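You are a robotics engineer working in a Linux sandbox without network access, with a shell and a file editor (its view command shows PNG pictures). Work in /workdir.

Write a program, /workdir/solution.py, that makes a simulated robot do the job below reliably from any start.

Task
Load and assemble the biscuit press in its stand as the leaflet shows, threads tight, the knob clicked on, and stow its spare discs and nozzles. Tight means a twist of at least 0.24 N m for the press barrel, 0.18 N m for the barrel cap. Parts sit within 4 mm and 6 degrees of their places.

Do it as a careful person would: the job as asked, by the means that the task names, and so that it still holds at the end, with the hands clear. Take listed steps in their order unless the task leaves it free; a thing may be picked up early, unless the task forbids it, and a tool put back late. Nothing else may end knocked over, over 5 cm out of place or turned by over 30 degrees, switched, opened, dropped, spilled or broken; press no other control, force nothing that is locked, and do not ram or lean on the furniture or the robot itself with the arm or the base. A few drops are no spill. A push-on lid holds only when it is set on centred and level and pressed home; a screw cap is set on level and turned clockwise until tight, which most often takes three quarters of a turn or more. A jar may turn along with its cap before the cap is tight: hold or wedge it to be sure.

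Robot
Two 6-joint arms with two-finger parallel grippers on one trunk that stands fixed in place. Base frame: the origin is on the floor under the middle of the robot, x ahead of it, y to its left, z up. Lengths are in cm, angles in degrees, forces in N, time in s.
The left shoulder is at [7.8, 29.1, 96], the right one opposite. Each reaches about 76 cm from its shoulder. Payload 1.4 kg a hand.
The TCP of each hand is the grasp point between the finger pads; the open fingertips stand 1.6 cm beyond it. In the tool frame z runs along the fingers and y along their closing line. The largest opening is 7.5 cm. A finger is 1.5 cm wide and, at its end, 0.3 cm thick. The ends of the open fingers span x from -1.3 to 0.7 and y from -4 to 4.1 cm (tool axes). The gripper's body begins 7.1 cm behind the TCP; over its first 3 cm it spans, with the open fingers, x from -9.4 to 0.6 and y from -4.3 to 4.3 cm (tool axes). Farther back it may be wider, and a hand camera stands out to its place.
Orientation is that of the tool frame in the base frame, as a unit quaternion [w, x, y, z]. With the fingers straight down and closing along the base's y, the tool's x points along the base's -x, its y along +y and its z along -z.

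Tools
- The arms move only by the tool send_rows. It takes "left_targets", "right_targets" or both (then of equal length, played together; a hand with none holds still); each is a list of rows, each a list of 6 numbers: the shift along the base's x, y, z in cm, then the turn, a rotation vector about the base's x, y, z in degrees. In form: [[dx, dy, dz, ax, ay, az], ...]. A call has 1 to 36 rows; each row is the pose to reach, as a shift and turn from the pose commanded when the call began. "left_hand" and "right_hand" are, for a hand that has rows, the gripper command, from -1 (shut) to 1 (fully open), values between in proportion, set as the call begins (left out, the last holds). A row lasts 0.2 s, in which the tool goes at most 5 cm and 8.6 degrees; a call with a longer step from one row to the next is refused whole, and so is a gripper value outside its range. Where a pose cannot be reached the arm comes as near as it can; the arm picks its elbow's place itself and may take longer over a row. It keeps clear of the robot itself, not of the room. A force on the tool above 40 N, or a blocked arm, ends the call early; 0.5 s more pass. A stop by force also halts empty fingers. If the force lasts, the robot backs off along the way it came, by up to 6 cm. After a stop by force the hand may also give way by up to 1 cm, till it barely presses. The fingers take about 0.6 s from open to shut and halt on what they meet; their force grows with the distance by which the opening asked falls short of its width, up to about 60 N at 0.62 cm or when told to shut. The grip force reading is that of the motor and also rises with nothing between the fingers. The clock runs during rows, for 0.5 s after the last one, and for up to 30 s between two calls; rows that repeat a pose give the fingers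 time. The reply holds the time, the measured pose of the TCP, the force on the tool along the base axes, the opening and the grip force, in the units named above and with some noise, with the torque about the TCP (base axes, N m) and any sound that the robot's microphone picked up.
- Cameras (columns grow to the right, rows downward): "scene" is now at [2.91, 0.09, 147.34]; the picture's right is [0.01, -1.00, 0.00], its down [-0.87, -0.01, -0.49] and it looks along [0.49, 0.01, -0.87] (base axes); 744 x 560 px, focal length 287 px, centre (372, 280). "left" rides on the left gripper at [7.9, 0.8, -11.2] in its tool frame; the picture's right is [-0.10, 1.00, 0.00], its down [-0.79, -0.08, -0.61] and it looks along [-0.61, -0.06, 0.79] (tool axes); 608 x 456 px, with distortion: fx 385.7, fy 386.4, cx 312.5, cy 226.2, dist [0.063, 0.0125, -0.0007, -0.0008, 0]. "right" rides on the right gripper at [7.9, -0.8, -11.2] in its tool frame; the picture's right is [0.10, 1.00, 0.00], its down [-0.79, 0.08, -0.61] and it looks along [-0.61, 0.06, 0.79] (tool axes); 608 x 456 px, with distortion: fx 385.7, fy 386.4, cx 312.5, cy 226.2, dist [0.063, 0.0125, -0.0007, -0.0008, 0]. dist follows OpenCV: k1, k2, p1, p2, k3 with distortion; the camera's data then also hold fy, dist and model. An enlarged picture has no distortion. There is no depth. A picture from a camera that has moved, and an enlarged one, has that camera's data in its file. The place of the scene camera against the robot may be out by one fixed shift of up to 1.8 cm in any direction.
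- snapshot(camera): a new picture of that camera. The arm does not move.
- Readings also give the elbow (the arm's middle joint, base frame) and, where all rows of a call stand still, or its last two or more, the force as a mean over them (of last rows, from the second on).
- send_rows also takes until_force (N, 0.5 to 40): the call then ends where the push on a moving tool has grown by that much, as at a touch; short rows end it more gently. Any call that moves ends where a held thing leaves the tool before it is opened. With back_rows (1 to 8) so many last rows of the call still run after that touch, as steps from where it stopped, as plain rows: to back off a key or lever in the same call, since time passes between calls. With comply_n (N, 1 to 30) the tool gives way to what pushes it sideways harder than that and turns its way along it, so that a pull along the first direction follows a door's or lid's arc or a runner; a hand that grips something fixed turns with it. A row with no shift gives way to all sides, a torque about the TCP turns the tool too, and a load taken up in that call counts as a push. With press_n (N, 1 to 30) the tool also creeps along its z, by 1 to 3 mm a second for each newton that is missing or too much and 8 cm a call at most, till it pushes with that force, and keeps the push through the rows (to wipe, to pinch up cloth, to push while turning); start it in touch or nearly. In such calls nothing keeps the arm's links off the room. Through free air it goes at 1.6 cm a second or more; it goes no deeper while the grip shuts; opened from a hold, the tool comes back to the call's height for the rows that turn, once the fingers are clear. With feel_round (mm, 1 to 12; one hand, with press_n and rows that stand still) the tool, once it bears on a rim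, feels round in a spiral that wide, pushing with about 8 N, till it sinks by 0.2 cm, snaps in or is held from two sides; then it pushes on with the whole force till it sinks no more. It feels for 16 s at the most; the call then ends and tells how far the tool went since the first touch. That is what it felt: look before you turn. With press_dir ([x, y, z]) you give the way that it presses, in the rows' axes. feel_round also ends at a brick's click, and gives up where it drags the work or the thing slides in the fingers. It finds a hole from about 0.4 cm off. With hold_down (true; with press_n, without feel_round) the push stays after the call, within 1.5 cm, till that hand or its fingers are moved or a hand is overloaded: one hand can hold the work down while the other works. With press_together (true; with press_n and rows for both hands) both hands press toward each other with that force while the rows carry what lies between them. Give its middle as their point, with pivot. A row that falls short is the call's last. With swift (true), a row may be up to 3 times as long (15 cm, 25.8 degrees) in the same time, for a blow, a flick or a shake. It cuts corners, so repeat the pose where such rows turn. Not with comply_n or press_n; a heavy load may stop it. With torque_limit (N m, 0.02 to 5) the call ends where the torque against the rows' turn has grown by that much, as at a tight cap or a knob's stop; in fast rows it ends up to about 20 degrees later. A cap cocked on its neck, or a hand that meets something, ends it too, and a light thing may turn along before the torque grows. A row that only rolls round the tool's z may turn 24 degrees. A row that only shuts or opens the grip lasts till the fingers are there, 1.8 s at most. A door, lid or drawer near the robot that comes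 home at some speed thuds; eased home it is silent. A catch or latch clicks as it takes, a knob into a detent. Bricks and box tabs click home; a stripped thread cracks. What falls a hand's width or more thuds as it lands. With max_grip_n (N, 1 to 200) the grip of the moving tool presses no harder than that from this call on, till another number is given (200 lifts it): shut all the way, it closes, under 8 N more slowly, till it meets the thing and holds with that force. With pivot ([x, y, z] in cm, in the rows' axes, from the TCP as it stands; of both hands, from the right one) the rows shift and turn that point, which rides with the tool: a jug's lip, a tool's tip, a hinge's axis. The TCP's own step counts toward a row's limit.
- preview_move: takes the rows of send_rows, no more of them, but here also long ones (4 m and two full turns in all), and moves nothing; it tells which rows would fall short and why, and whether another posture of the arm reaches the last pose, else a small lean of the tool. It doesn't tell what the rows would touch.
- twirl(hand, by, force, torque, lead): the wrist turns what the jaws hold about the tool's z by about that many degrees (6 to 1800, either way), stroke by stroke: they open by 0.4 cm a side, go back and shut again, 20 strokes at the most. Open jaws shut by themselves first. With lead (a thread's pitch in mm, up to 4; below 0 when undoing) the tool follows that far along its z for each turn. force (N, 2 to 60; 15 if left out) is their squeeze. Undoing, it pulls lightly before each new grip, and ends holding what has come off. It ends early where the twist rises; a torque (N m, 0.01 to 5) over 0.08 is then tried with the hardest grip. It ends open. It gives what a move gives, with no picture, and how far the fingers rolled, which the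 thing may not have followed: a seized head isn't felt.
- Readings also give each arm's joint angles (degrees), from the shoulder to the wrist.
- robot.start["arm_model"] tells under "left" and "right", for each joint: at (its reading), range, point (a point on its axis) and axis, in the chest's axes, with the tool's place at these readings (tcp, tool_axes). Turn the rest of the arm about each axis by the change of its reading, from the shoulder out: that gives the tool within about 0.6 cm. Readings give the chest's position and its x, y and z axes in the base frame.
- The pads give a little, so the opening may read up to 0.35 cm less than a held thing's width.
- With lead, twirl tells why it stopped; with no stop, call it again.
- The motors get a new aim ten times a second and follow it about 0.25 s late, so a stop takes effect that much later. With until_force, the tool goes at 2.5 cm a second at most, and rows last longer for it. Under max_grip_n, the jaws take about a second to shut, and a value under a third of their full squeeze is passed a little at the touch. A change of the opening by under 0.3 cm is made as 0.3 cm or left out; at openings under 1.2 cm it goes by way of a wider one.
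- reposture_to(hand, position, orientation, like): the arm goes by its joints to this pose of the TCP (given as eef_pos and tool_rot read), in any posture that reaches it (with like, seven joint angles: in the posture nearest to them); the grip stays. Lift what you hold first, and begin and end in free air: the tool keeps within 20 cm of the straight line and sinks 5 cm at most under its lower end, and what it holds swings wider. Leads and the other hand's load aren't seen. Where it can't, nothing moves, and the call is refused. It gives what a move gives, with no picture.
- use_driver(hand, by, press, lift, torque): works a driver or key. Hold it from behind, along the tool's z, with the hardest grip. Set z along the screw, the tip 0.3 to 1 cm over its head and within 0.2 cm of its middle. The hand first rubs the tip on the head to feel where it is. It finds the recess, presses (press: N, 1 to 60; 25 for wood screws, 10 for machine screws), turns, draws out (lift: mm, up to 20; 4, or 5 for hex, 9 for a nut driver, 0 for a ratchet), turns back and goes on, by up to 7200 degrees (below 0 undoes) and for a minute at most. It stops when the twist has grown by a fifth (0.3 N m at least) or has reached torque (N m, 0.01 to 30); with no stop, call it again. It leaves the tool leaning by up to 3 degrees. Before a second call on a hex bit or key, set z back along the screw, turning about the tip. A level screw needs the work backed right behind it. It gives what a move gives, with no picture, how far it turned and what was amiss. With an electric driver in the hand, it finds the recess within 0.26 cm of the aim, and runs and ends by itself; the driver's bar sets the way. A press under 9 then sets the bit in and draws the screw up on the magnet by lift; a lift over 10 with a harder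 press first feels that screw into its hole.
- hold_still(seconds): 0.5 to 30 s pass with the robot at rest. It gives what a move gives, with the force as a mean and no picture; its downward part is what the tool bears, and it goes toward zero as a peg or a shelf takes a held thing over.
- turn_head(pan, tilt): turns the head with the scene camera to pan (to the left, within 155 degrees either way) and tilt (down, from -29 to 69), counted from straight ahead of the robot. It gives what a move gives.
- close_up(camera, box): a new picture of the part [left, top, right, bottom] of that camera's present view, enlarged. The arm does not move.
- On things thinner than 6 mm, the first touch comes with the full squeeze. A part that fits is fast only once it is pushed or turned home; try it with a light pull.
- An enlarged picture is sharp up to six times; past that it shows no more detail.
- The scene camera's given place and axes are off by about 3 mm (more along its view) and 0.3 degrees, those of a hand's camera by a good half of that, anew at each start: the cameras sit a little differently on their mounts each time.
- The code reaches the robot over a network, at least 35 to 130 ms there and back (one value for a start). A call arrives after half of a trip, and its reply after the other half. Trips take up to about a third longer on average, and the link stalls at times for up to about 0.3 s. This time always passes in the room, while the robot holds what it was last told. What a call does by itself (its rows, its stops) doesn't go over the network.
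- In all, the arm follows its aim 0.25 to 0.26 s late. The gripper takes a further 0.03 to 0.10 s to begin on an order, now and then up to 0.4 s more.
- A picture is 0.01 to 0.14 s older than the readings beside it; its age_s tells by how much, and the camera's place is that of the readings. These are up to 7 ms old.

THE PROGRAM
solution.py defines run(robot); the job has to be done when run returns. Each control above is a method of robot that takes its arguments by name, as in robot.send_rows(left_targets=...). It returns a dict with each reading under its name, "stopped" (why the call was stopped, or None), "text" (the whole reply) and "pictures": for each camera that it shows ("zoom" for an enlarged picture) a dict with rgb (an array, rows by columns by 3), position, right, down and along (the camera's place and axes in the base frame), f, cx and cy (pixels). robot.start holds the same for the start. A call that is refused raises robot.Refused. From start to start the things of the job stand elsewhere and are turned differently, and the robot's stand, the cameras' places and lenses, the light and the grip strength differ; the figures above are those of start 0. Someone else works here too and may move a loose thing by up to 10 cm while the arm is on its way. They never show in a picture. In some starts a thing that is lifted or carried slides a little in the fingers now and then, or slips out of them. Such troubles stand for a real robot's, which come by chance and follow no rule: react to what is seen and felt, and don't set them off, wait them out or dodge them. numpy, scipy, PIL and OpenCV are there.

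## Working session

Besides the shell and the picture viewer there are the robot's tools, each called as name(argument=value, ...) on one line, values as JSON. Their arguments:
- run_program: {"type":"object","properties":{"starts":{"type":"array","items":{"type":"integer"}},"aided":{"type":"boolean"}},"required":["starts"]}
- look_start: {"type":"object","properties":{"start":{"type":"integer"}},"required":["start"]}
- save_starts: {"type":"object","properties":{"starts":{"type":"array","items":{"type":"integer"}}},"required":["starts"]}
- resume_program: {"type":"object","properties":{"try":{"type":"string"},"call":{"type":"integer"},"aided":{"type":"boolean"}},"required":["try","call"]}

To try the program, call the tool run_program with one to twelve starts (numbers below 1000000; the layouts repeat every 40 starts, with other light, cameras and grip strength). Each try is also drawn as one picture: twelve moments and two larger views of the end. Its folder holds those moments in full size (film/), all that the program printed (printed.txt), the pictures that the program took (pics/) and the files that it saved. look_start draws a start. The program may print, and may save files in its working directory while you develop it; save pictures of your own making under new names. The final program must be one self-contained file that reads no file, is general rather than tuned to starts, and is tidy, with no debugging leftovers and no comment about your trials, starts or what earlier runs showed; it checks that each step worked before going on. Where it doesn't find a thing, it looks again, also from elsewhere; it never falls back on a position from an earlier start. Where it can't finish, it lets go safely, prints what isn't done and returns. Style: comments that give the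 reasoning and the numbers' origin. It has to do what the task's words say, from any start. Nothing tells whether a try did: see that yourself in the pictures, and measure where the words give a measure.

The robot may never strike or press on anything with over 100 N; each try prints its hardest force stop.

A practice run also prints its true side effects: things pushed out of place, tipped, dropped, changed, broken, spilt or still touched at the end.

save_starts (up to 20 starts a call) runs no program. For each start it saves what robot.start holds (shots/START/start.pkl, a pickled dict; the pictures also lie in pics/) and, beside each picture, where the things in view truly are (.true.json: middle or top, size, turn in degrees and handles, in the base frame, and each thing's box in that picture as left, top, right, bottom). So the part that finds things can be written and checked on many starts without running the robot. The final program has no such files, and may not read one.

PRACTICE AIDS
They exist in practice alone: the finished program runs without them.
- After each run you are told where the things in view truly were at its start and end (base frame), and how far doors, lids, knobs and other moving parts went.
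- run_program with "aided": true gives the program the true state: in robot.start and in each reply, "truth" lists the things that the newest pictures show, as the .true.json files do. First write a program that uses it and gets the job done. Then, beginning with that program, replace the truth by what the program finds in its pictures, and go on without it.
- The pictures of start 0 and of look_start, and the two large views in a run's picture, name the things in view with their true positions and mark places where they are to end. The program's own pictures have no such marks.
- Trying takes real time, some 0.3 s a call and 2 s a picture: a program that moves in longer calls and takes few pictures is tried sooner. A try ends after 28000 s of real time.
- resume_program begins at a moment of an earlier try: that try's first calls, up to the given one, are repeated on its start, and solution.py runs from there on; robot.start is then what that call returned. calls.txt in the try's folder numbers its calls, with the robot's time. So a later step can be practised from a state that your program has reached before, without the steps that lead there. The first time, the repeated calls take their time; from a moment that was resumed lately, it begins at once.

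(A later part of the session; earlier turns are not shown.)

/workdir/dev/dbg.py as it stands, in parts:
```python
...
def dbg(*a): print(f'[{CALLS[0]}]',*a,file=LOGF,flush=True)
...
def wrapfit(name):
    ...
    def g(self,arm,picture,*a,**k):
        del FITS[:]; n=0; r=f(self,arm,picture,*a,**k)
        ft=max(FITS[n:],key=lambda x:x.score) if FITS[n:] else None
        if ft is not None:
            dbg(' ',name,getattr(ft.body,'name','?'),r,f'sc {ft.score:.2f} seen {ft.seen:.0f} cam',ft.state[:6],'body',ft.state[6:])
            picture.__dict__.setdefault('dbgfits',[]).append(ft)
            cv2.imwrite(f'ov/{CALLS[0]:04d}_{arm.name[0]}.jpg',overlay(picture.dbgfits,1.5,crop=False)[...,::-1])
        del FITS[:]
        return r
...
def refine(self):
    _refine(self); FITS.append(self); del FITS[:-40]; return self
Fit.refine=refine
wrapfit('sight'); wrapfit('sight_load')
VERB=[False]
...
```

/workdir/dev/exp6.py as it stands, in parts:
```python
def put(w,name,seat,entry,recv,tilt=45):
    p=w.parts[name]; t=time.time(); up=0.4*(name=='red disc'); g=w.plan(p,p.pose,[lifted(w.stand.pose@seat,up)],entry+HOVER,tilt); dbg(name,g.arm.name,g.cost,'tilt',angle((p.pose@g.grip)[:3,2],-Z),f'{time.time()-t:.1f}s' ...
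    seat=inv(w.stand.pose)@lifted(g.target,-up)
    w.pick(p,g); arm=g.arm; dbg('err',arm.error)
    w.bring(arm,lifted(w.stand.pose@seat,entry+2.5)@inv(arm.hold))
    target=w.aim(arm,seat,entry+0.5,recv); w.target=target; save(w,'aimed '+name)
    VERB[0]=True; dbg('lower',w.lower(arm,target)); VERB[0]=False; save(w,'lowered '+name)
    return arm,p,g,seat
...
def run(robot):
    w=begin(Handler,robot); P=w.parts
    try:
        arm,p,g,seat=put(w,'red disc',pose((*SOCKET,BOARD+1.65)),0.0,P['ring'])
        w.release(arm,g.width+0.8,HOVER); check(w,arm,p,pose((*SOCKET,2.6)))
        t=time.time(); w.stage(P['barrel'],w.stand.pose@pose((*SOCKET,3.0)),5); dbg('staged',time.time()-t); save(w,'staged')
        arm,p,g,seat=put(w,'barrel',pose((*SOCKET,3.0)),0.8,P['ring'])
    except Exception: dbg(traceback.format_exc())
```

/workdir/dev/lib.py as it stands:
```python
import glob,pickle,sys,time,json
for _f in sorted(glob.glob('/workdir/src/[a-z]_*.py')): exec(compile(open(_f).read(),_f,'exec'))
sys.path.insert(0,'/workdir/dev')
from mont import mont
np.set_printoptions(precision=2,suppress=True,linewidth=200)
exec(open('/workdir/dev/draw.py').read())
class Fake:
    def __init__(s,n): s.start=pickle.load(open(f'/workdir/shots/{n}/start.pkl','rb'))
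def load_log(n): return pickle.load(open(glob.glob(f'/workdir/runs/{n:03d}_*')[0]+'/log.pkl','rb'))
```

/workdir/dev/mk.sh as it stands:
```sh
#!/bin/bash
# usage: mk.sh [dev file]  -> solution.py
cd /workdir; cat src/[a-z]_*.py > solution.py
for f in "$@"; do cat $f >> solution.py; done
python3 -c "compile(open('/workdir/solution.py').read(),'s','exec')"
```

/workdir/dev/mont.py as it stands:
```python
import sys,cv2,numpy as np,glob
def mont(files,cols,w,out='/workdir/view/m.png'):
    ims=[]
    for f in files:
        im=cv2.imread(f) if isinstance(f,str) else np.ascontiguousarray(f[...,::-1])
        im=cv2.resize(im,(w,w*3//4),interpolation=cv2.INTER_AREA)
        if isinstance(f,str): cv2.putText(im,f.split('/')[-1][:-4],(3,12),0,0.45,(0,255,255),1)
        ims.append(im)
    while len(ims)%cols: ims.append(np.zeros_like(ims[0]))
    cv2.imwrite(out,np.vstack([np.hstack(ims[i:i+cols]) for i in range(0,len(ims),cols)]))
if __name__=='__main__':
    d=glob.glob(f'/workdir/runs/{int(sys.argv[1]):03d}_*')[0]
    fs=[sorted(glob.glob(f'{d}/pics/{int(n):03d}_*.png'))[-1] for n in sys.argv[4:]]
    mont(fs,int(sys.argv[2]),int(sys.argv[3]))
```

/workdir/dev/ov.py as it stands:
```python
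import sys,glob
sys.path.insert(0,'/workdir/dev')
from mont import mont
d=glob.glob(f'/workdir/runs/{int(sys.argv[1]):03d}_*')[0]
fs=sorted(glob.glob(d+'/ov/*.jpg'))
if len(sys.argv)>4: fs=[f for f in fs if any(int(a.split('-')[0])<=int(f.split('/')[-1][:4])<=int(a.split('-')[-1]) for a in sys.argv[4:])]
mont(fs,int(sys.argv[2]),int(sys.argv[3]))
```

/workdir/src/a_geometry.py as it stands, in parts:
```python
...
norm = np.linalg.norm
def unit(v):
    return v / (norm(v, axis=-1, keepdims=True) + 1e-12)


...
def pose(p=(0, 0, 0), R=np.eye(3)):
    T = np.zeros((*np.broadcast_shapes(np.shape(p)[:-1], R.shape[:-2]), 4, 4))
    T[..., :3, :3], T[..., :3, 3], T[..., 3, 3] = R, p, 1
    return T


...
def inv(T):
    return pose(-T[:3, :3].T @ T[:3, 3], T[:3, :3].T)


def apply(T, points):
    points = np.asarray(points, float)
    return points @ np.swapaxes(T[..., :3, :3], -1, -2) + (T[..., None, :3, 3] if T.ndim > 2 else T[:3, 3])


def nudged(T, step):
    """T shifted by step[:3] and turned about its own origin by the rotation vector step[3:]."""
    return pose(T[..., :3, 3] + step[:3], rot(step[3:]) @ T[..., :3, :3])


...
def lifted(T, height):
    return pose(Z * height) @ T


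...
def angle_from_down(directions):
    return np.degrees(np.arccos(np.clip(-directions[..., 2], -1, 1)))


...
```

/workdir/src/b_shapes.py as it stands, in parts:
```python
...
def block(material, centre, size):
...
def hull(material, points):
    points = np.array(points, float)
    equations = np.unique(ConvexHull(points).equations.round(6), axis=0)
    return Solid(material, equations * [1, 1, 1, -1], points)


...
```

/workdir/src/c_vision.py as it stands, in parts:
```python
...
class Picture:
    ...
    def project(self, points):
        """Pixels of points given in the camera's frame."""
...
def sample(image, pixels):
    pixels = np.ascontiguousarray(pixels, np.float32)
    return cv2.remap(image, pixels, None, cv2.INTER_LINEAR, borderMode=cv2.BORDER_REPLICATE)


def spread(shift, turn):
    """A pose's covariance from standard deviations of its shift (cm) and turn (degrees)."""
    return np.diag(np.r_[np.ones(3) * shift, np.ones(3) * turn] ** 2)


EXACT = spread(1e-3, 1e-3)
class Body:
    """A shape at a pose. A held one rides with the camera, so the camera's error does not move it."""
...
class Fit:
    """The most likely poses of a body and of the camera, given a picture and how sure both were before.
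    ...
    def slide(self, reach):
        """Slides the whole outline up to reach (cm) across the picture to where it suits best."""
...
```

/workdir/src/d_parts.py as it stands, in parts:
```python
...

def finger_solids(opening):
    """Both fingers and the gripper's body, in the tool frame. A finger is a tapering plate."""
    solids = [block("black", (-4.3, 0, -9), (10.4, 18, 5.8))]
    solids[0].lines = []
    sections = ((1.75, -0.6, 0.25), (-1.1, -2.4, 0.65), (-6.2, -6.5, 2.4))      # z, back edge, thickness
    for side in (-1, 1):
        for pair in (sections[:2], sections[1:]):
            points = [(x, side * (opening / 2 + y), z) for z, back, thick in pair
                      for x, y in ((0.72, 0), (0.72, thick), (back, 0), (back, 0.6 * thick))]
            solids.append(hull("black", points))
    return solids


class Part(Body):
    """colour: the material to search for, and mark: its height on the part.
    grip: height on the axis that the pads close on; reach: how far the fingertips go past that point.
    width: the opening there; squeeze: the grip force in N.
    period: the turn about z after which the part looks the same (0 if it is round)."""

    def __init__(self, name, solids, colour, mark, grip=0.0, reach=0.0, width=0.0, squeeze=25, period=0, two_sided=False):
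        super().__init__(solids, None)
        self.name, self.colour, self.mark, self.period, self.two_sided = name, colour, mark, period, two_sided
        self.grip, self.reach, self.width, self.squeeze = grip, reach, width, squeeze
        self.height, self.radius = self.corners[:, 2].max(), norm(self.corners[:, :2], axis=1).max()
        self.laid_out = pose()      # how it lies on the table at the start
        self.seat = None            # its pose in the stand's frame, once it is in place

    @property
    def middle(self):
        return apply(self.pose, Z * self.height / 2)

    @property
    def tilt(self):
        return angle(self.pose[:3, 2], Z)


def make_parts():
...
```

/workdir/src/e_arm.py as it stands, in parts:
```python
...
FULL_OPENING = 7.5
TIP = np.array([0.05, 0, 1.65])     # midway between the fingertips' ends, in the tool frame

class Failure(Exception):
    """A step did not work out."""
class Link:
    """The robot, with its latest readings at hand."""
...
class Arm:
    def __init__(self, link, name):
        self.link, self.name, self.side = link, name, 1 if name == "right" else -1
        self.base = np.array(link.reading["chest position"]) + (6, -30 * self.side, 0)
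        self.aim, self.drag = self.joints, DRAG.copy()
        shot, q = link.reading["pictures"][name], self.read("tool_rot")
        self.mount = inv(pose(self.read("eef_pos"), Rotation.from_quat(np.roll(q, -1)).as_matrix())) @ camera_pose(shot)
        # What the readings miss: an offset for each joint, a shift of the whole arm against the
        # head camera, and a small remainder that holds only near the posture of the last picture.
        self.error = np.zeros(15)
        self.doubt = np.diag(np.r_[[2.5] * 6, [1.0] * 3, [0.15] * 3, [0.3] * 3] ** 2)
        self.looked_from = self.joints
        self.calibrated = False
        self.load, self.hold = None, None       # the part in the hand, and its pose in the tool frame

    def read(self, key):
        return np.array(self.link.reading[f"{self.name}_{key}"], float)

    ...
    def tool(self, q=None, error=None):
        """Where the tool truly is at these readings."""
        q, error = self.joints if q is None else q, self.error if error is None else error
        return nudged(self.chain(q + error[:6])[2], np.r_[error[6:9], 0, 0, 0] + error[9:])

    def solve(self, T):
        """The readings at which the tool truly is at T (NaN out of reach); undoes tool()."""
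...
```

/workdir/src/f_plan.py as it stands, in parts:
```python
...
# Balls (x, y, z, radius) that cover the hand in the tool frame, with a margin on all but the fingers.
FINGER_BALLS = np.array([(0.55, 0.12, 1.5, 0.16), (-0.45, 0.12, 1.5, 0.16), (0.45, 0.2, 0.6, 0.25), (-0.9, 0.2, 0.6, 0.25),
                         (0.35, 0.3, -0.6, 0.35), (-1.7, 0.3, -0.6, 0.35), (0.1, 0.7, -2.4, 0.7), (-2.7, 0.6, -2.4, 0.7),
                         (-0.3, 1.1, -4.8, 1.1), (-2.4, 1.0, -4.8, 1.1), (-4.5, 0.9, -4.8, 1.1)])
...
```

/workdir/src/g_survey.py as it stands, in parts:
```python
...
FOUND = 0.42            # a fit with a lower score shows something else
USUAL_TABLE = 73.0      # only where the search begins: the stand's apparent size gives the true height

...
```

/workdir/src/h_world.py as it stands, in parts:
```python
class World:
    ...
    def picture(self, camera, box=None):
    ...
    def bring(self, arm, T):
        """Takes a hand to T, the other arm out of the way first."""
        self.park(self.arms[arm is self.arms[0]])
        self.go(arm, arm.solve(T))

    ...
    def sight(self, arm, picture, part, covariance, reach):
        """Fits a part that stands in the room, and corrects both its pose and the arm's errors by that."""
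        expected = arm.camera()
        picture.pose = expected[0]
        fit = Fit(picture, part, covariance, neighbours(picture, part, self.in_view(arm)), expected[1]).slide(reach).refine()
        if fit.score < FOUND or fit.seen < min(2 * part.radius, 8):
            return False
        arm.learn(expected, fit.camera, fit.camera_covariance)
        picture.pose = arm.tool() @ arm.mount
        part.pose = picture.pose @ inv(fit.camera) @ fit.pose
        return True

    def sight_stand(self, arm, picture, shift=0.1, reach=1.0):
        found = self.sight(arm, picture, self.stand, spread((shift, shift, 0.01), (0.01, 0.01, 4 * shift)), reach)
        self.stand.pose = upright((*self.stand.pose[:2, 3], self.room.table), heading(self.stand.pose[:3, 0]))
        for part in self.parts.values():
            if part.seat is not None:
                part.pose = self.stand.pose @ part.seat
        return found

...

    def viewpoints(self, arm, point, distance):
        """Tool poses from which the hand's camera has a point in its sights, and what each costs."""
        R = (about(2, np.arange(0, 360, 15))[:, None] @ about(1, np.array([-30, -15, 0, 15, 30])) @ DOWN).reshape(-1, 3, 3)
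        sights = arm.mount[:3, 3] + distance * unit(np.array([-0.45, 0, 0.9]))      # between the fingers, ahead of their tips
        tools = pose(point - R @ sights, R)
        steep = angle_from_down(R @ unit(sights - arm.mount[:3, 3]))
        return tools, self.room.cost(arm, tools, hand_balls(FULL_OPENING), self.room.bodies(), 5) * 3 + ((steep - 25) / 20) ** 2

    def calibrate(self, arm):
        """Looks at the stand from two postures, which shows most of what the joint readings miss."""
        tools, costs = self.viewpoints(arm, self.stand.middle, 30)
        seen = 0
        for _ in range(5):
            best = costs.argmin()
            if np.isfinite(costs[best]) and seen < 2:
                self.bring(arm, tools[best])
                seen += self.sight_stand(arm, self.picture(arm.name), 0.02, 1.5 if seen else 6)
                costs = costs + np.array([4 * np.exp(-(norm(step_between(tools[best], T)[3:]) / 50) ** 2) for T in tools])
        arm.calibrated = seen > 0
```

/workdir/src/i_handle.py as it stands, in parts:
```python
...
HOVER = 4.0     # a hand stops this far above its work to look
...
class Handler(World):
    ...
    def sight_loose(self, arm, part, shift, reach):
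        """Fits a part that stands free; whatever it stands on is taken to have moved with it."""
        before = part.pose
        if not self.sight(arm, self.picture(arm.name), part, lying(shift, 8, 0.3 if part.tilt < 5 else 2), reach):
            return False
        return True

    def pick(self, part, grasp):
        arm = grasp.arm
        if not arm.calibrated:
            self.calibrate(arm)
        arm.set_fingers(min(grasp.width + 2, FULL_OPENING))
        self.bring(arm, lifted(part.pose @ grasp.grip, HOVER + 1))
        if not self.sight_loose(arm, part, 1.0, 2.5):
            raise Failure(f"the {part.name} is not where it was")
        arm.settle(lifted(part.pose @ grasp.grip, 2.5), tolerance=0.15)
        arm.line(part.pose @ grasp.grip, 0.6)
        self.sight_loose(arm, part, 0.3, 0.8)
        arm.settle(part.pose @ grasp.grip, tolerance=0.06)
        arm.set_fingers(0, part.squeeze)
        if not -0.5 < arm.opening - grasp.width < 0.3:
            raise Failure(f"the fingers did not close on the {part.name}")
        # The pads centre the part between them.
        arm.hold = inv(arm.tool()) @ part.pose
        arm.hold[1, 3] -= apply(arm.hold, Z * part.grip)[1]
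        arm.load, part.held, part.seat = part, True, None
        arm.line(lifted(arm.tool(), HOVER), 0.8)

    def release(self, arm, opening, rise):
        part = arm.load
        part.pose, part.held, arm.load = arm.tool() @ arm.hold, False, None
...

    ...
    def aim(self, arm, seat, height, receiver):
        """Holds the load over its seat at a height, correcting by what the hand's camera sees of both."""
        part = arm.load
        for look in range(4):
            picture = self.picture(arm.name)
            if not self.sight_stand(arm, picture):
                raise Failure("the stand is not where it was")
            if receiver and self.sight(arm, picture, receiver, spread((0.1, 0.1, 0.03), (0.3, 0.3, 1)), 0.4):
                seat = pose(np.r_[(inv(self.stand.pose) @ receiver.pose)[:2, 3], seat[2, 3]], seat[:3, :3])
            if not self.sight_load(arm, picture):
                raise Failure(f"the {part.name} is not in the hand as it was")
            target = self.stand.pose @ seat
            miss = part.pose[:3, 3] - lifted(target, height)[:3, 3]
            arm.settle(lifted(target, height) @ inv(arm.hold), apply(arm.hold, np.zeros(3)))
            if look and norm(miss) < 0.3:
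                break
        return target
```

View /workdir/view/m.png

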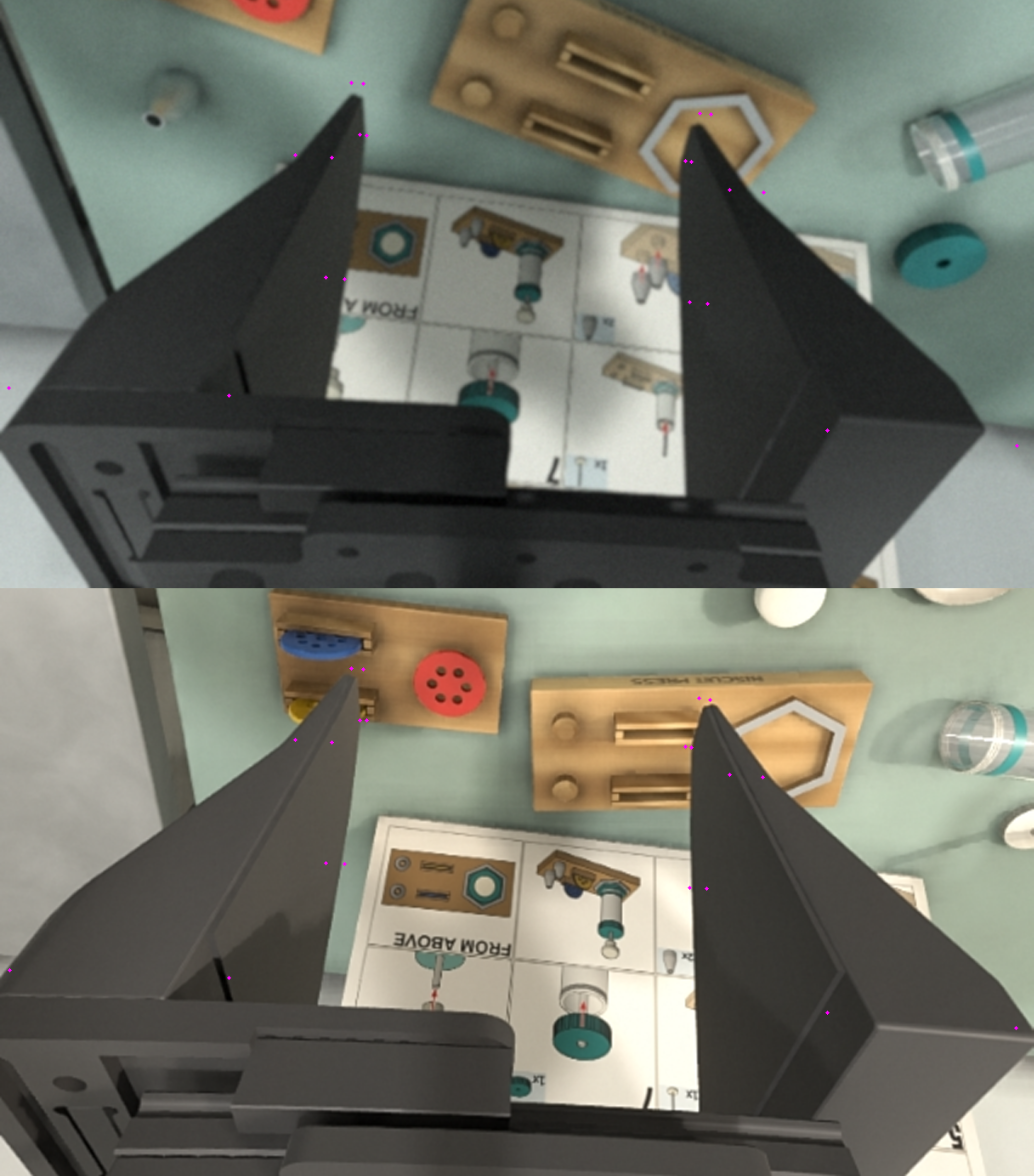

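```bash
cd /workdir && cat > dev/an18.py <<'E'
exec(open('dev/lib.py').read())
from scipy.optimize import least_squares
ZS=(1.6,-0.4,-2.2,-4.4)
th0=np.array([[0.5,-0.7,0.25],[0.6,-2.0,0.55],[0.6,-3.4,1.0],[0.6,-5.0,2.0]]).ravel()
def segs(th,op):
    S=np.c_[ZS,th.reshape(-1,3)]; out=[]
    for side in(-1,1):
        O=[np.array([f,side*(op/2+t),z]) for z,f,b,t in S]; I=[np.array([b,side*op/2,z]) for z,f,b,t in S]
        out+=list(zip(O,O[1:]))+[(np.array([S[0,1],side*op/2,ZS[0]]),I[0])]+list(zip(I,I[1:]))[:2]
    return out
pics=[]
for n in range(40):
    L=Link(Fake(n))
    for nm in('left','right'):
        a=Arm(L,nm); p=Picture(L.reading['pictures'][nm]); p.maps={}; 
        p.dark=cv2.GaussianBlur(p.rgb.mean(2),(0,0),0.3); del p.hue,p.light,p.rgb
        pics.append((p,a.mount,a.opening))
def pts(th,op):
    P=[];T=[]
    for a,b in segs(th,op):
        k=max(3,int(norm(b-a)/0.25)); k=8
        P.append(a+np.outer((np.arange(k)+.5)/k,b-a)); T.append(np.tile(unit(b-a),(k,1)))
    return np.vstack(P),np.vstack(T)
def proj(p,M,P): return p.project(apply(inv(M),P))
th=th0.copy(); D=np.zeros((len(pics),6)); sig=np.r_[[0.15]*3,[0.17]*3]
for it,win in enumerate((12,8,5,3,3)):
    obs=[]
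    for (p,M,op),d in zip(pics,D):
        P,T=pts(th,op); C=nudged(M,d); px=proj(p,C,P); t=unit(proj(p,C,P+0.01*T)-px); nrm=t[:,::-1]*(1,-1)
        inner=proj(p,C,np.c_[P[:,0]*0+0.0,np.sign(P[:,1])*(op/2+0.1),np.minimum(P[:,2],1.0)-0.3])
        nrm*=np.sign(((px-inner)*nrm).sum(1))[:,None]
        o=np.arange(-win,win+.1,.25); Q=px[:,None]+o[:,None]*nrm[:,None]
        g=sample(p.dark,Q+.7*nrm[:,None])-sample(p.dark,Q-.7*nrm[:,None]); k=g.argmax(1); ok=(g.max(1)>10)&(k>0)&(k<len(o)-1)
        obs.append((px+o[k][:,None]*nrm,nrm,ok))
    def res(i,th,d):
        p,M,op=pics[i]; e,nrm,ok=obs[i]; return (((proj(p,nudged(M,d),pts(th,op)[0])-e)*nrm).sum(1))*ok
    for _ in range(4):
        A=np.eye(len(th))/0.15**2; b=-(th-th0)/0.15**2; keep=[]
        for i in range(len(pics)):
            r=res(i,th,D[i]); w=1/(1+(r/max(win/5,0.6))**2)/1.5**2
            Jd=np.array([res(i,th,D[i]+e*1e-3)-r for e in np.eye(6)]).T*1e3; Jt=np.array([res(i,th+e*1e-3,D[i])-r for e in np.eye(len(th))]).T*1e3
            Hd=np.linalg.inv(Jd.T@(Jd*w[:,None])+np.diag(sig**-2)); B=Jd.T@(Jt*w[:,None]); gd=-Jd.T@(w*r)-D[i]/sig**2
            A+=Jt.T@(Jt*w[:,None])-B.T@Hd@B; b+=-Jt.T@(w*r)-B.T@Hd@gd; keep.append((Hd,B,gd))
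        dt=np.linalg.solve(A,b); th+=dt
        for i,(Hd,B,gd) in enumerate(keep): D[i]+=Hd@(gd-B@dt)
    R=np.array([res(i,th,D[i]) for i in range(len(pics))]); OK=np.array([o[2] for o in obs])
    print(it,th,'med|r|',np.median(abs(R[OK])).round(2),'D mean',D.mean(0),'std',D.std(0),flush=True)
print(np.median(R,0).reshape(-1,8))
print(D[18:20],D[0::2].mean(0),D[1::2].mean(0))
E
time python3 dev/an18.py
```

```text
0 [ 0.74 -0.52  0.18  0.6  -2.15  0.62  0.92 -3.25  0.85  0.77 -5.    1.98] med|r| 0.25 D mean [-0.01 -0.    0.14  0.03  0.02 -0.02] std [0.15 0.1  0.18 0.1  0.04 0.06]
1 [ 0.79 -0.53  0.13  0.5  -2.14  0.71  0.92 -3.23  0.84  0.73 -5.    2.02] med|r| 0.26 D mean [-0.01 -0.    0.14  0.03  0.02 -0.02] std [0.15 0.1  0.19 0.1  0.04 0.06]
2 [ 0.77 -0.52  0.15  0.48 -2.13  0.73  0.9  -3.23  0.86  0.72 -5.    2.04] med|r| 0.26 D mean [-0.01 -0.    0.13  0.02  0.02 -0.02] std [0.15 0.1  0.18 0.09 0.04 0.06]
3 [ 0.79 -0.52  0.14  0.45 -2.13  0.75  0.87 -3.23  0.9   0.71 -5.    2.04] med|r| 0.26 D mean [-0.01 -0.    0.13  0.02  0.02 -0.01] std [0.15 0.1  0.18 0.07 0.03 0.05]
4 [ 0.79 -0.52  0.13  0.43 -2.12  0.76  0.85 -3.23  0.93  0.71 -5.    2.04] med|r| 0.25 D mean [-0.01 -0.    0.13  0.02  0.02 -0.01] std [0.15 0.1  0.18 0.07 0.03 0.05]
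[[ 1.58  0.08  0.02 -0.02 -0.2  -0.29 -0.31 -0.44]
 [-0.26  0.    0.45  0.69  0.5   0.3   0.09 -0.18]
 [-0.41 -0.27 -0.23 -0.18 -0.15 -0.    0.    0.05]
 [ 0.    0.26  0.02  0.01  0.02  0.01  0.02  0.24]
 [ 0.22  0.   -0.   -0.04 -0.25 -0.26 -0.23  0.  ]
 [ 0.22  0.22  0.04  0.03  0.01  0.    0.12 -0.02]
 [ 1.57  0.06  0.03 -0.01 -0.23 -0.28 -0.27 -0.45]
 [-0.35  0.13  0.68  0.71  0.55  0.34  0.13 -0.05]
 [-0.27 -0.21 -0.17 -0.02 -0.01  0.04  0.05  0.22]
 [ 0.    0.5   0.12  0.12  0.05  0.02  0.05  0.26]
 [ 0.24  0.22  0.01 -0.07 -0.25 -0.27 -0.23  0.  ]
 [ 0.04  0.21  0.23  0.03  0.02  0.06  0.   -0.01]]
[[ 0.1  -0.06  0.08  0.    0.05  0.03]
 [-0.19  0.02  0.26  0.02 -0.01 -0.02]] [ 0.   -0.01  0.19 -0.02  0.03  0.02] [-0.02  0.01  0.06  0.06  0.01 -0.04]
real	0m10.802s
user	0m11.664s
sys	0m0.432s
```

```bash
cd /workdir && python3 - <<'E'
s=open('dev/an18.py').read()
s=s.replace("ZS=(1.6,-0.4,-2.2,-4.4)","ZS=(1.6,-0.9,-2.4,-4.4)").replace("[0.6,-2.0,0.55]","[0.6,-2.3,0.65]").replace(".ravel()\n",".ravel(); th0=np.r_[th0,0.05,0]\n",1)
s=s.replace("S=np.c_[ZS,th.reshape(-1,3)]; out=[]","S=np.c_[ZS,th[:12].reshape(-1,3)]; out=[]; op=op+2*th[12]; S[0,0]+=th[13]").replace("side*op/2,ZS[0]","side*op/2,S[0,0]")
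s=s.replace("        for i,(Hd,B,gd) in enumerate(keep): D[i]+=Hd@(gd-B@dt)","        for i,(Hd,B,gd) in enumerate(keep): D[i]+=Hd@(gd-B@dt)").replace("A=np.eye(len(th))/0.15**2; b=-(th-th0)/0.15**2","A=np.eye(len(th))/0.3**2; b=-(th-th0)/0.3**2")
open('dev/an18.py','w').write(s)
E
python3 dev/an18.py | tail -16 | cut -c1-220
```

```text
3 [ 0.56 -0.84  0.15  0.44 -2.86  0.75  0.6  -3.76  1.18  0.58 -5.    2.04  0.11  0.23] med|r| 0.22 D mean [ 0.   -0.    0.01  0.02  0.   -0.01] std [0.16 0.11 0.18 0.08 0.04 0.05]
4 [ 0.55 -0.85  0.15  0.44 -2.87  0.75  0.59 -3.77  1.18  0.57 -5.    2.05  0.11  0.23] med|r| 0.23 D mean [ 0.   -0.    0.01  0.02  0.   -0.01] std [0.16 0.11 0.18 0.07 0.04 0.05]
[[ 0.79 -0.12 -0.03 -0.03 -0.03 -0.01 -0.   -0.02]
 [ 0.    0.15  0.04  0.03  0.03  0.02  0.01 -0.03]
 [-0.02  0.   -0.   -0.01 -0.02 -0.03  0.    0.  ]
 [ 0.    0.   -0.04 -0.07 -0.05 -0.07 -0.06  0.23]
 [ 0.38  0.19  0.   -0.27 -0.5  -0.27 -0.04  0.03]
 [ 0.23  0.2   0.06  0.04  0.05 -0.   -0.02 -0.2 ]
 [ 0.78 -0.13 -0.12 -0.04 -0.03 -0.02 -0.01  0.  ]
 [-0.01  0.19  0.2   0.13  0.03  0.03  0.02  0.01]
 [ 0.    0.03 -0.01  0.03  0.   -0.01  0.04  0.04]
 [ 0.    0.01 -0.01 -0.01 -0.01 -0.01  0.    0.28]
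 [ 0.47  0.23 -0.01 -0.27 -0.48 -0.26 -0.03  0.01]
 [ 0.24  0.23  0.22  0.2   0.03  0.02 -0.03  0.  ]]
[[ 0.12 -0.04 -0.03 -0.    0.03  0.04]
 [-0.18 -0.    0.16  0.01 -0.04  0.  ]] [ 0.02  0.01  0.07 -0.02  0.01  0.02] [-0.01 -0.01 -0.05  0.05 -0.01 -0.04]
```

```bash
cd /workdir && python3 - <<'E'
s=open('src/d_parts.py').read()
old=s[s.index("def finger_solids"):s.index("class Part")]
new='''def finger_solids(opening):
    """Both fingers and the gripper's body, in the tool frame. A finger is a tapering plate,
    given by z, front edge, back edge and thickness of five sections."""
    sections = ((1.6, 0.68, -0.69, 0.15), (-1.09, 0.57, -2.68, 0.74), (-2.56, 0.72, -3.56, 1.16),
                (-4.52, 0.7, -4.77, 2.01), (-6.2, 0.7, -6.5, 2.4))
    solids = [block("black", (-4.3, 0, -9), (10.4, 18, 5.8))]
    solids[0].lines = []
    for side in (-1, 1):
        corners = np.array([[(x, side * (opening / 2 + 0.04 + y), z) for x, y in ((front, thick), (back, 0), (front, 0), (back, 0.5 * thick))]
                            for z, front, back, thick in sections])
        for k in range(4):
            solids.append(hull("black", corners[k:k + 2].reshape(-1, 3)))
            # The edges that stand out against the table as the hand's camera sees them.
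            solids[-1].lines = [corners[k:k + 2, 0]] * (k < 3) + [corners[k:k + 2, 1]] * (k < 2) + [corners[0, 1:3]] * (k == 0)
    return solids


'''
s=s.replace(old,new)
open('src/d_parts.py','w').write(s)
s=open('src/e_arm.py').read()
s=s.replace("TIP = np.array([0.05, 0, 1.65])","TIP = np.array([0, 0, 1.6])")
open('src/e_arm.py','w').write(s)
s=open('src/f_plan.py').read()
s=s.replace("(0.55, 0.12, 1.5, 0.16), (-0.45, 0.12, 1.5, 0.16), (0.45, 0.2, 0.6, 0.25), (-0.9, 0.2, 0.6, 0.25)","(0.55, 0.14, 1.45, 0.16), (-0.6, 0.14, 1.45, 0.16), (0.45, 0.2, 0.6, 0.25), (-1.2, 0.2, 0.6, 0.25)").replace("(-1.7, 0.3, -0.6, 0.35)","(-2.0, 0.3, -0.6, 0.35)").replace("(-2.7, 0.6, -2.4, 0.7)","(-2.8, 0.6, -2.4, 0.7)")
open('src/f_plan.py','w').write(s)
s=open('src/h_world.py').read()
s=s.replace('''    def viewpoints(''','''    def sight_fingers(self, arm, picture):
        """The camera sits some 2 mm from its given place on the hand; the fingers in its picture show how."""
        picture.pose = arm.mount
        fit = Fit(picture, Body(finger_solids(arm.opening), pose()), EXACT, [], arm.mount_doubt).slide(0.6).refine()
        if fit.score > FOUND:
            arm.mount, arm.mount_doubt = fit.camera, fit.camera_covariance + spread(0.02, 0.02)

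    def viewpoints(''')
s=s.replace('''                seen += self.sight_stand(arm, self.picture(arm.name), 0.02''','''                picture = self.picture(arm.name)
                self.sight_fingers(arm, picture)
                seen += self.sight_stand(arm, picture, 0.02''')
open('src/h_world.py','w').write(s)
s=open('src/e_arm.py').read()
s=s.replace("        # What the readings miss","        self.mount_doubt = spread(0.16, 0.15)\n        # What the readings miss")
open('src/e_arm.py','w').write(s)
s=open('dev/dbg.py').read()
s=s.replace("wrapfit('sight'); ","wrapfit('sight'); wrapfit('sight_fingers'); ")
open('dev/dbg.py','w').write(s)
E
cat > dev/an19.py <<'E'
exec(open('dev/lib.py').read())
D=[];S=[]
for n in range(40):
    L=Link(Fake(n))
    for nm in('left','right'):
        a=Arm(L,nm); p=Picture(L.reading['pictures'][nm]); p.pose=a.mount
        f=Fit(p, Body(finger_solids(a.opening), pose()), EXACT, [], a.mount_doubt).slide(0.6).refine(); D.append(f.state[:6]); S.append(f.score)
D=np.array(D);print(D.mean(0),D.std(0),np.percentile(S,[0,5,50]),D[18:20],np.sqrt(np.diag(f.camera_covariance)))
E
python3 dev/an19.py; dev/mk.sh dev/dbg.py dev/exp6.py
```

```text
[-0.02  0.    0.06  0.03  0.09 -0.02] [0.16 0.11 0.2  0.11 0.07 0.08] [0.75 0.81 0.86] [[ 0.09 -0.05  0.01  0.01  0.13  0.04]
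 [-0.2   0.02  0.23  0.03 -0.03 -0.01]] [0.02 0.04 0.02 0.09 0.11 0.12]
```

```bash
cd /workdir && sed -i "s/    w=begin(Handler,robot); P=w.parts/    w=begin(Handler,robot); P=w.parts; w.arms[0].calibrated=False/" dev/exp6.py && dev/mk.sh dev/dbg.py dev/exp6.py
```

```text
(no output)
```

resume_program(try="011_start9", call=39, aided=true)

```text
start 9: the program ran to its end; ended at 171 s after 52 calls; force stops 0; side effects: none; picture: runs/014_start9/film.png
truly, at the start (base frame, cm): press stand middle [44.6, -1.9, 74.9], turned -80.0 degrees; six-sided end ring middle [29.5, 21.8, 73.8], turned 70.0 degrees; pattern disc middle [42.0, -18.1, 75.4], turned -87.0 degrees; pattern disc middle [44.4, -25.3, 76.4], turned -87.0 degrees; pattern disc middle [40.1, -25.5, 76.4], turned -87.0 degrees; chilled dough roll middle [29.1, 10.0, 75.9], turned 93.0 degrees; plunger middle [47.8, 24.3, 77.6], turned 13.0 degrees; piping nozzle middle [30.6, -7.6, 74.9], turned -70.0 degrees; piping nozzle middle [25.8, -15.2, 74.9], turned 140.0 degrees; press barrel middle [40.6, 19.6, 75.3], turned 91.0 degrees; barrel cap middle [31.3, 34.1, 73.7], turned 106.0 degrees; plunger knob middle [33.6, 0.5, 74.4], turned -49.0 degrees; saucer middle [29.1, 10.0, 73.6], turned 93.0 degrees; drying block middle [42.2, -21.9, 74.4], turned -87.0 degrees; pineapple biscuit middle [33.2, 48.6, 74.5], turned 170.0 degrees; pineapple biscuit middle [27.3, 48.6, 74.5], turned -70.0 degrees
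truly, at the end (base frame, cm): press stand middle [44.6, -1.9, 74.9], turned -80.0 degrees; six-sided end ring middle [43.6, 3.8, 76.0], turned -20.0 degrees; pattern disc middle [43.7, 3.8, 75.8], turned 56.0 degrees; pattern disc middle [44.4, -25.3, 76.4], turned -87.0 degrees; pattern disc middle [40.1, -25.5, 76.4], turned -87.0 degrees; chilled dough roll middle [29.1, 10.0, 75.9], turned 93.0 degrees; plunger middle [47.8, 24.3, 77.6], turned 13.0 degrees; piping nozzle middle [30.6, -7.6, 74.9], turned -70.0 degrees; piping nozzle middle [25.8, -15.2, 74.9], turned 140.0 degrees; press barrel middle [40.6, 19.6, 75.3], turned 91.0 degrees; barrel cap middle [31.3, 34.1, 73.7], turned 106.0 degrees; plunger knob middle [33.6, 0.5, 74.4], turned -49.0 degrees; saucer middle [29.1, 10.0, 73.6], turned 93.0 degrees; pineapple biscuit middle [33.2, 48.6, 74.5], turned 170.0 degrees; pineapple biscuit middle [27.3, 48.6, 74.5], turned -70.0 degrees; tub lid middle [46.0, 54.5, 74.7], turned -90.0 degrees
```

```bash
cd /workdir && cat runs/014_start9/dbg.txt | cut -c1-170; python3 dev/ov.py 14 4 380
```

```text
[39] red disc right 0.25417287029198926 tilt 2.0765432666527865 0.1s
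[42]   sight_fingers ? None sc 0.82 seen 26 cam [-0.2   0.02  0.22  0.01 -0.03  0.03] body [ 0. -0. -0. -0.  0. -0.]
[42]   sight stand True sc 0.79 seen 156 cam [ 1.13 -0.42 -0.13 -2.53  2.33  2.2 ] body [-0. -0. -0.  0. -0. -0.]
[44]   sight_fingers ? None sc 0.85 seen 26 cam [-0.01 -0.    0.01 -0.    0.05 -0.01] body [-0.  0. -0. -0. -0.  0.]
[44]   sight stand True sc 0.73 seen 167 cam [ 0.59 -0.27 -0.4   0.02  1.12 -0.39] body [-0.    0.    0.   -0.   -0.    0.02]
[45]   fingers 6.4 -> 6.39 0.0
[47]   sight red disc True sc 0.50 seen 20 cam [ 0.09 -0.04  0.14  0.07  0.05 -0.  ] body [-0.78 -0.03 -0.01 -0.04 -0.01 -0.42]
[51]   settle 4 calls, miss [ 0.04 -0.04 -0.05] [-0.15 -0.3   0.24]
[53]   sight red disc True sc 0.63 seen 20 cam [-0.04 -0.09 -0.02  0.16 -0.18  0.  ] body [-0.02  0.1  -0.   -0.11  0.1   3.67]
[60]   settle 7 calls, miss [ 0.07 -0.07 -0.09] [ 0.08 -0.2  -0.01]
[61]   fingers 0 -> 4.21 24.7
[62] err [-1.1   0.47  0.73  3.02  0.3  -3.24  1.9   0.53  0.84  0.04 -0.04  0.05  0.13 -0.06 -0.05]
[64]   sight stand True sc 0.50 seen 92 cam [ 0.04 -0.02 -0.13 -0.15  0.48  0.  ] body [ 0.01  0.01  0.    0.   -0.   -0.03]
[64]   sight ring False sc 0.29 seen 33 cam [ 0.   -0.    0.01 -0.04 -0.04 -0.02] body [-0.01  0.01 -0.    0.14  0.1   0.27]
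[64]   sight_load red disc True sc 0.64 seen 17 cam [-0. -0. -0. -0.  0.  0.] body [ 0.02  0.02  0.07 -0.   -1.32  0.03]
[69]   settle 5 calls, miss [ 0.01 -0.05  0.09] [-0.11  0.12 -0.04]
[70]   sight stand True sc 0.50 seen 107 cam [-0.03  0.   -0.04 -0.07  0.1   0.06] body [ 0.04  0.01  0.    0.   -0.   -0.13]
[70]   sight ring False sc 0.24 seen 28 cam [ 0.   -0.   -0.01 -0.02 -0.03 -0.02] body [-0.01  0.01  0.02  0.12  0.27  0.28]
[70]   sight_load red disc True sc 0.46 seen 18 cam [-0.  0. -0. -0.  0. -0.] body [ 0.04 -0.03  0.08  0.27 -0.81  0.03]
[77]   settle 7 calls, miss [0.13 0.05 0.08] [-0.2  -0.49  0.15]
[77] SAVED aimed red disc
[78]    line miss [ 0.05  0.15 -0.04  0.08 -0.19  0.14] F [ 0.  -0.2  0.5] M [ 0.03  0.02 -0.04]
[79]    line miss [-0.06 -0.01 -0.3  -0.08  0.23  0.04] F [-0.6 -2.  -0.4] M [ 0.01  0.02 -0.01]
[80]    line miss [-0.16  0.01 -0.26 -0.15  0.29  0.14] F [-2.6 -1.7 -0.1] M [ 0.08 -0.06  0.01]
[80] lower True
[80] SAVED lowered red disc
[81]   fingers 5.2 -> 5.24 0.1
[83]   sight stand True sc 0.53 seen 114 cam [ 0.04 -0.01 -0.05 -0.04  0.05 -0.07] body [-0.02  0.01  0.    0.   -0.    0.16]
[83]   sight red disc False sc 0.14 seen 8 cam [-0.01 -0.    0.   -0.   -0.    0.01] body [ 0.13  0.02 -0.08  1.09  0.55 -0.02]
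[83] seat [ 0.  0. -0.  0.  0.  0.]
[83] SAVED red disc
[86]   sight_fingers ? None sc 0.81 seen 26 cam [ 0.09 -0.05  0.    0.01  0.13  0.1 ] body [-0.  0. -0. -0. -0. -0.]
[86]   sight stand True sc 0.83 seen 157 cam [-0.31 -0.21  0.1  -0.17 -0.5   0.09] body [ 0.    0.   -0.   -0.    0.   -0.01]
[88]   sight_fingers ? None sc 0.82 seen 26 cam [-0.01  0.01 -0.    0.01  0.06  0.01] body [-0. -0. -0. -0. -0. -0.]
[88]   sight stand True sc 0.82 seen 210 cam [ 0.05  0.   -0.22  0.1  -0.31  0.39] body [-0.   -0.    0.   -0.    0.   -0.02]
[89]   fingers 6.4 -> 6.42 0.1
[91]   sight barrel False sc 0.28 seen 52 cam [ 0.04  0.04  0.07 -0.22 -0.04  0.02] body [-0.56 -0.17 -0.02  4.31  0.21  1.07]
[91] Traceback (most recent call last):
  File "solution.py", line 1435, in run
    t=time.time(); w.stage(P['barrel'],w.stand.pose@pose((*SOCKET,3.0)),5); dbg('staged',time.time()-t); save(w,'staged')
                   ~~~~~~~^^^^^^^^^^^^^^^^^^^^^^^^^^^^^^^^^^^^^^^^^^^^^^^^
  File "solution.py", line 1277, in stage
    self.pick(part, grasp)
    ~~~~~~~~~^^^^^^^^^^^^^
  File "solution.py", line 1300, in pick
    raise Failure(f"the {part.name} is not where it was")
<run_path>.Failure: the barrel is not where it was
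```

```bash
cd /workdir && python3 dev/ov.py 14 2 760 64 70 83 91
```

```text
(no output)
```

View /workdir/view/m.png

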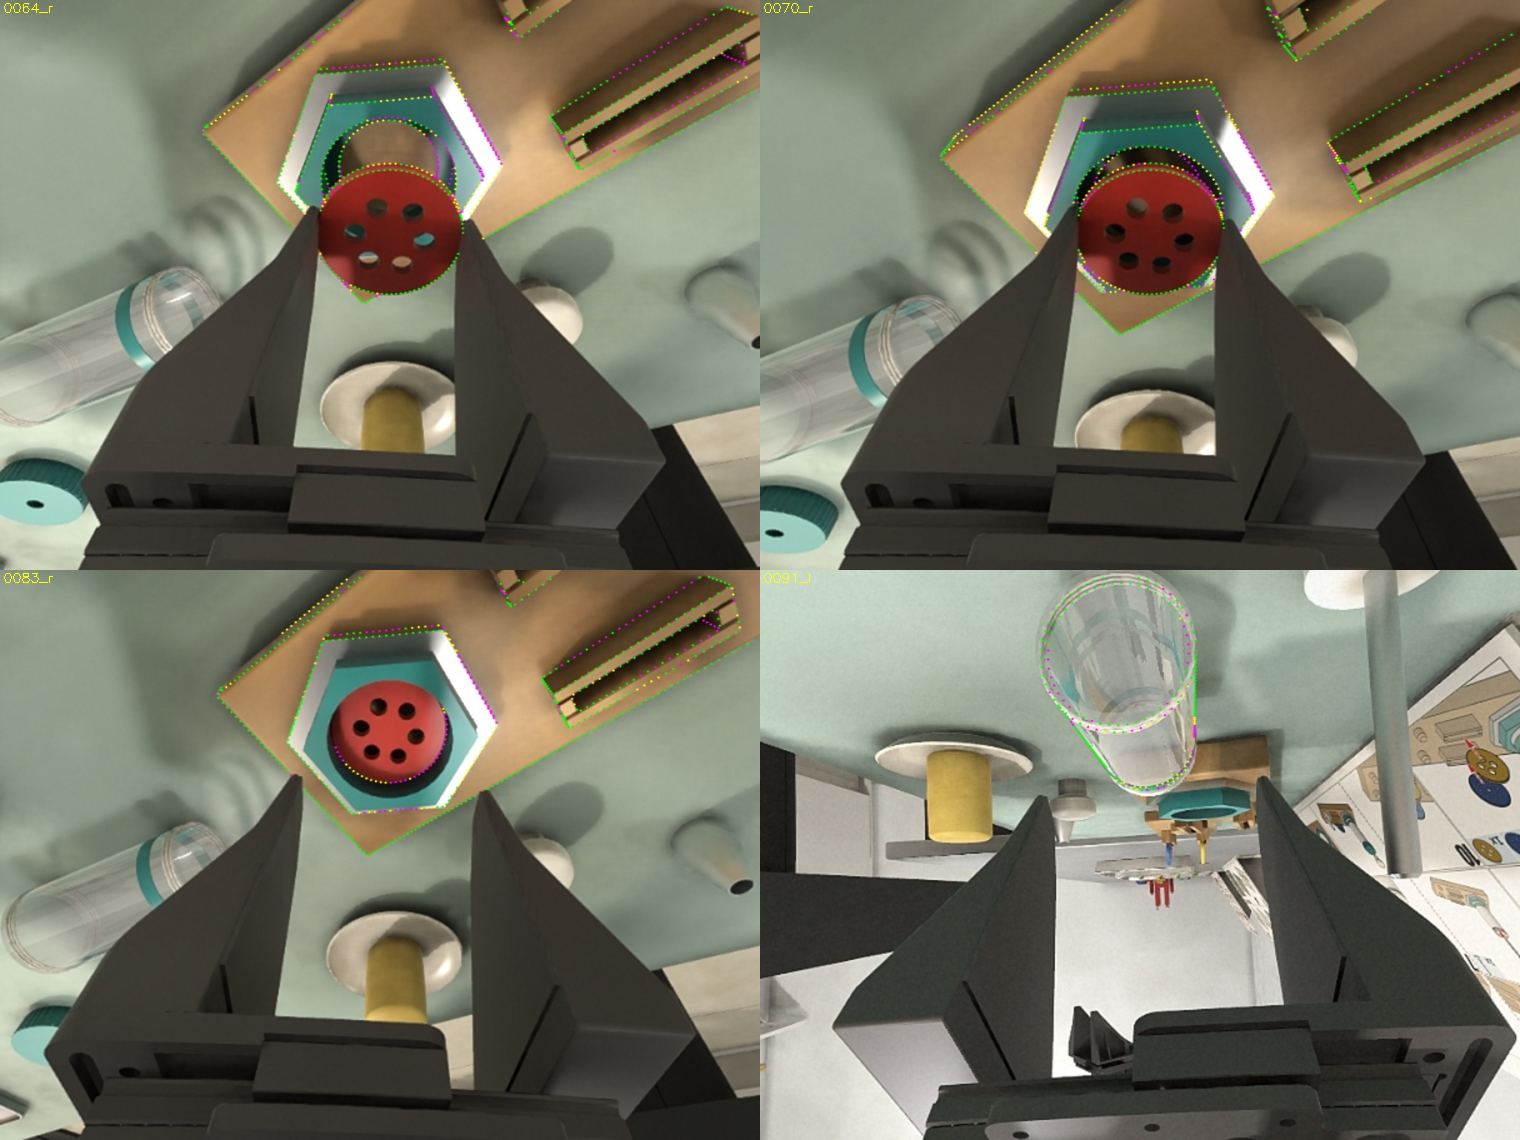

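```bash
cd /workdir && python3 - <<'E'
s=open('dev/dbg.py').read()
s=s.replace("            picture.__dict__.setdefault(","""            if name!='sight_fingers':
                pickle.dump(dict(shot={k:v for k,v in picture.shot.items() if k!='rgb'},png=cv2.imencode('.png',picture.shot['rgb'])[1] if not picture.__dict__.get('dbgfits') else None,hue=self.hues[arm.name],start=ft.start,prior=ft.prior,state=ft.state,score=ft.score,name=ft.body.name,held=ft.body.held,opening=arm.opening,
                    others=[(getattr(b,'name','hand'),b.pose,b.held) for b in ft.others]),open(f"ov/{CALLS[0]:04d}_{len(picture.__dict__.get('dbgfits',[]))}.pkl",'wb'))
            picture.__dict__.setdefault(""")
s=s.replace("png=cv2.imencode('.png',picture.shot['rgb'])[1] if not picture.__dict__.get('dbgfits') else None,","")
open('dev/dbg.py','w').write(s)
E
ls runs/014_start9/pics | head -8; cat >> dev/lib.py <<'E'
def load_fit(path):
    d=pickle.load(open(path,'rb')); run=path.split('/ov/')[0]; n=int(path.split('/')[-1][:4])
    fs=[f for f in glob.glob(f'{run}/pics/{n+1:03d}_*.png')]
    shot=dict(d['shot'],rgb=cv2.imread(fs[0])[...,::-1].copy()); pic=Picture(shot,d['hue']); pic.pose=d['start'][0]
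    def body(nm,T,held):
        b=Body(finger_solids(d['opening']),T) if nm=='hand' else make_parts()[nm]; b.pose=T; b.held=held; return b
    C=np.linalg.inv(d['prior'])
    return d,Fit(pic,body(d['name'],d['start'][1],d['held']),C[6:,6:],[body(*o) for o in d['others']],C[:6,:6])
E
python3 - <<'E'
s=open('/workdir/src/h_world.py').read()
s=s.replace("if fit.score < FOUND or fit.seen < min(2 * part.radius, 8):","if fit.score < TRACKED or fit.seen < min(2 * part.radius, 8):")
s=s.replace('''        if fit.score > FOUND:
            arm.hold, arm.load.pose = inv(arm.tool()) @ fit.pose, fit.pose
        return fit.score > FOUND''','''        if fit.score > TRACKED:
            arm.hold, arm.load.pose = inv(arm.tool()) @ fit.pose, fit.pose
        return fit.score > TRACKED''')
open('/workdir/src/h_world.py','w').write(s)
s=open('/workdir/src/g_survey.py').read()
s=s.replace("USUAL_TABLE =","TRACKED = 0.22          # the same for a fit that begins close to where the thing has to be\nUSUAL_TABLE =")
open('/workdir/src/g_survey.py','w').write(s)
s=open('/workdir/src/i_handle.py').read()
s=s.replace('''        self.bring(arm, lifted(part.pose @ grasp.grip, HOVER + 1))
''','''        if angle_from_down((part.pose @ grasp.grip @ arm.mount)[:3, 2]) > 55:       # too flat a view to measure by
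            tools, costs = self.viewpoints(arm, part.middle, 24)
            self.bring(arm, tools[costs.argmin()])
            if not self.sight_loose(arm, part, 1.0, 2.5):
                raise Failure(f"the {part.name} is not where it was")
        self.bring(arm, lifted(part.pose @ grasp.grip, HOVER + 1))
''')
open('/workdir/src/i_handle.py','w').write(s)
s=open('/workdir/dev/exp6.py').read()
s=s.replace("        arm,p,g,seat=put(w,'red","        #arm,p,g,seat=put(w,'red").replace("        w.release(arm,g.width+0.8,HOVER); check","        #w.release(arm,g.width+0.8,HOVER); check")
open('/workdir/dev/exp6.py','w').write(s)
E
dev/mk.sh dev/dbg.py dev/exp6.py;  echo '014_*/state_83.pkl' > dev/resume.txt; sed -n 1,3p runs/014_start9/calls.txt; tail -2 runs/014_start9/calls.txt
```

```text
053_left.json
053_left.png
057_right.json
057_right.png
060_right.json
060_right.png
064_right.json
064_right.png
1 3.2 s send_rows
2 6.5 s send_rows
3 7.7 s turn_head
90 171.0 s send_rows
91 171.0 s snapshot
```

```bash
cd /workdir && df -h /workdir | tail -1 && python3 - <<'E'
s=open('dev/dbg.py').read()
s=s.replace("                pickle.dump(dict(shot=","                cv2.imwrite(f'ov/{CALLS[0]:04d}.png',np.asarray(picture.shot['rgb'])[...,::-1])\n                pickle.dump(dict(shot=")
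open('dev/dbg.py','w').write(s)
s=open('dev/lib.py').read()
s=s.replace("fs=[f for f in glob.glob(f'{run}/pics/{n+1:03d}_*.png')]","fs=[f'{run}/ov/{n:04d}.png']")
open('dev/lib.py','w').write(s)
E
dev/mk.sh dev/dbg.py dev/exp6.py
```

```text
/dev/vda        252G  1.8G   80G   3% /
```

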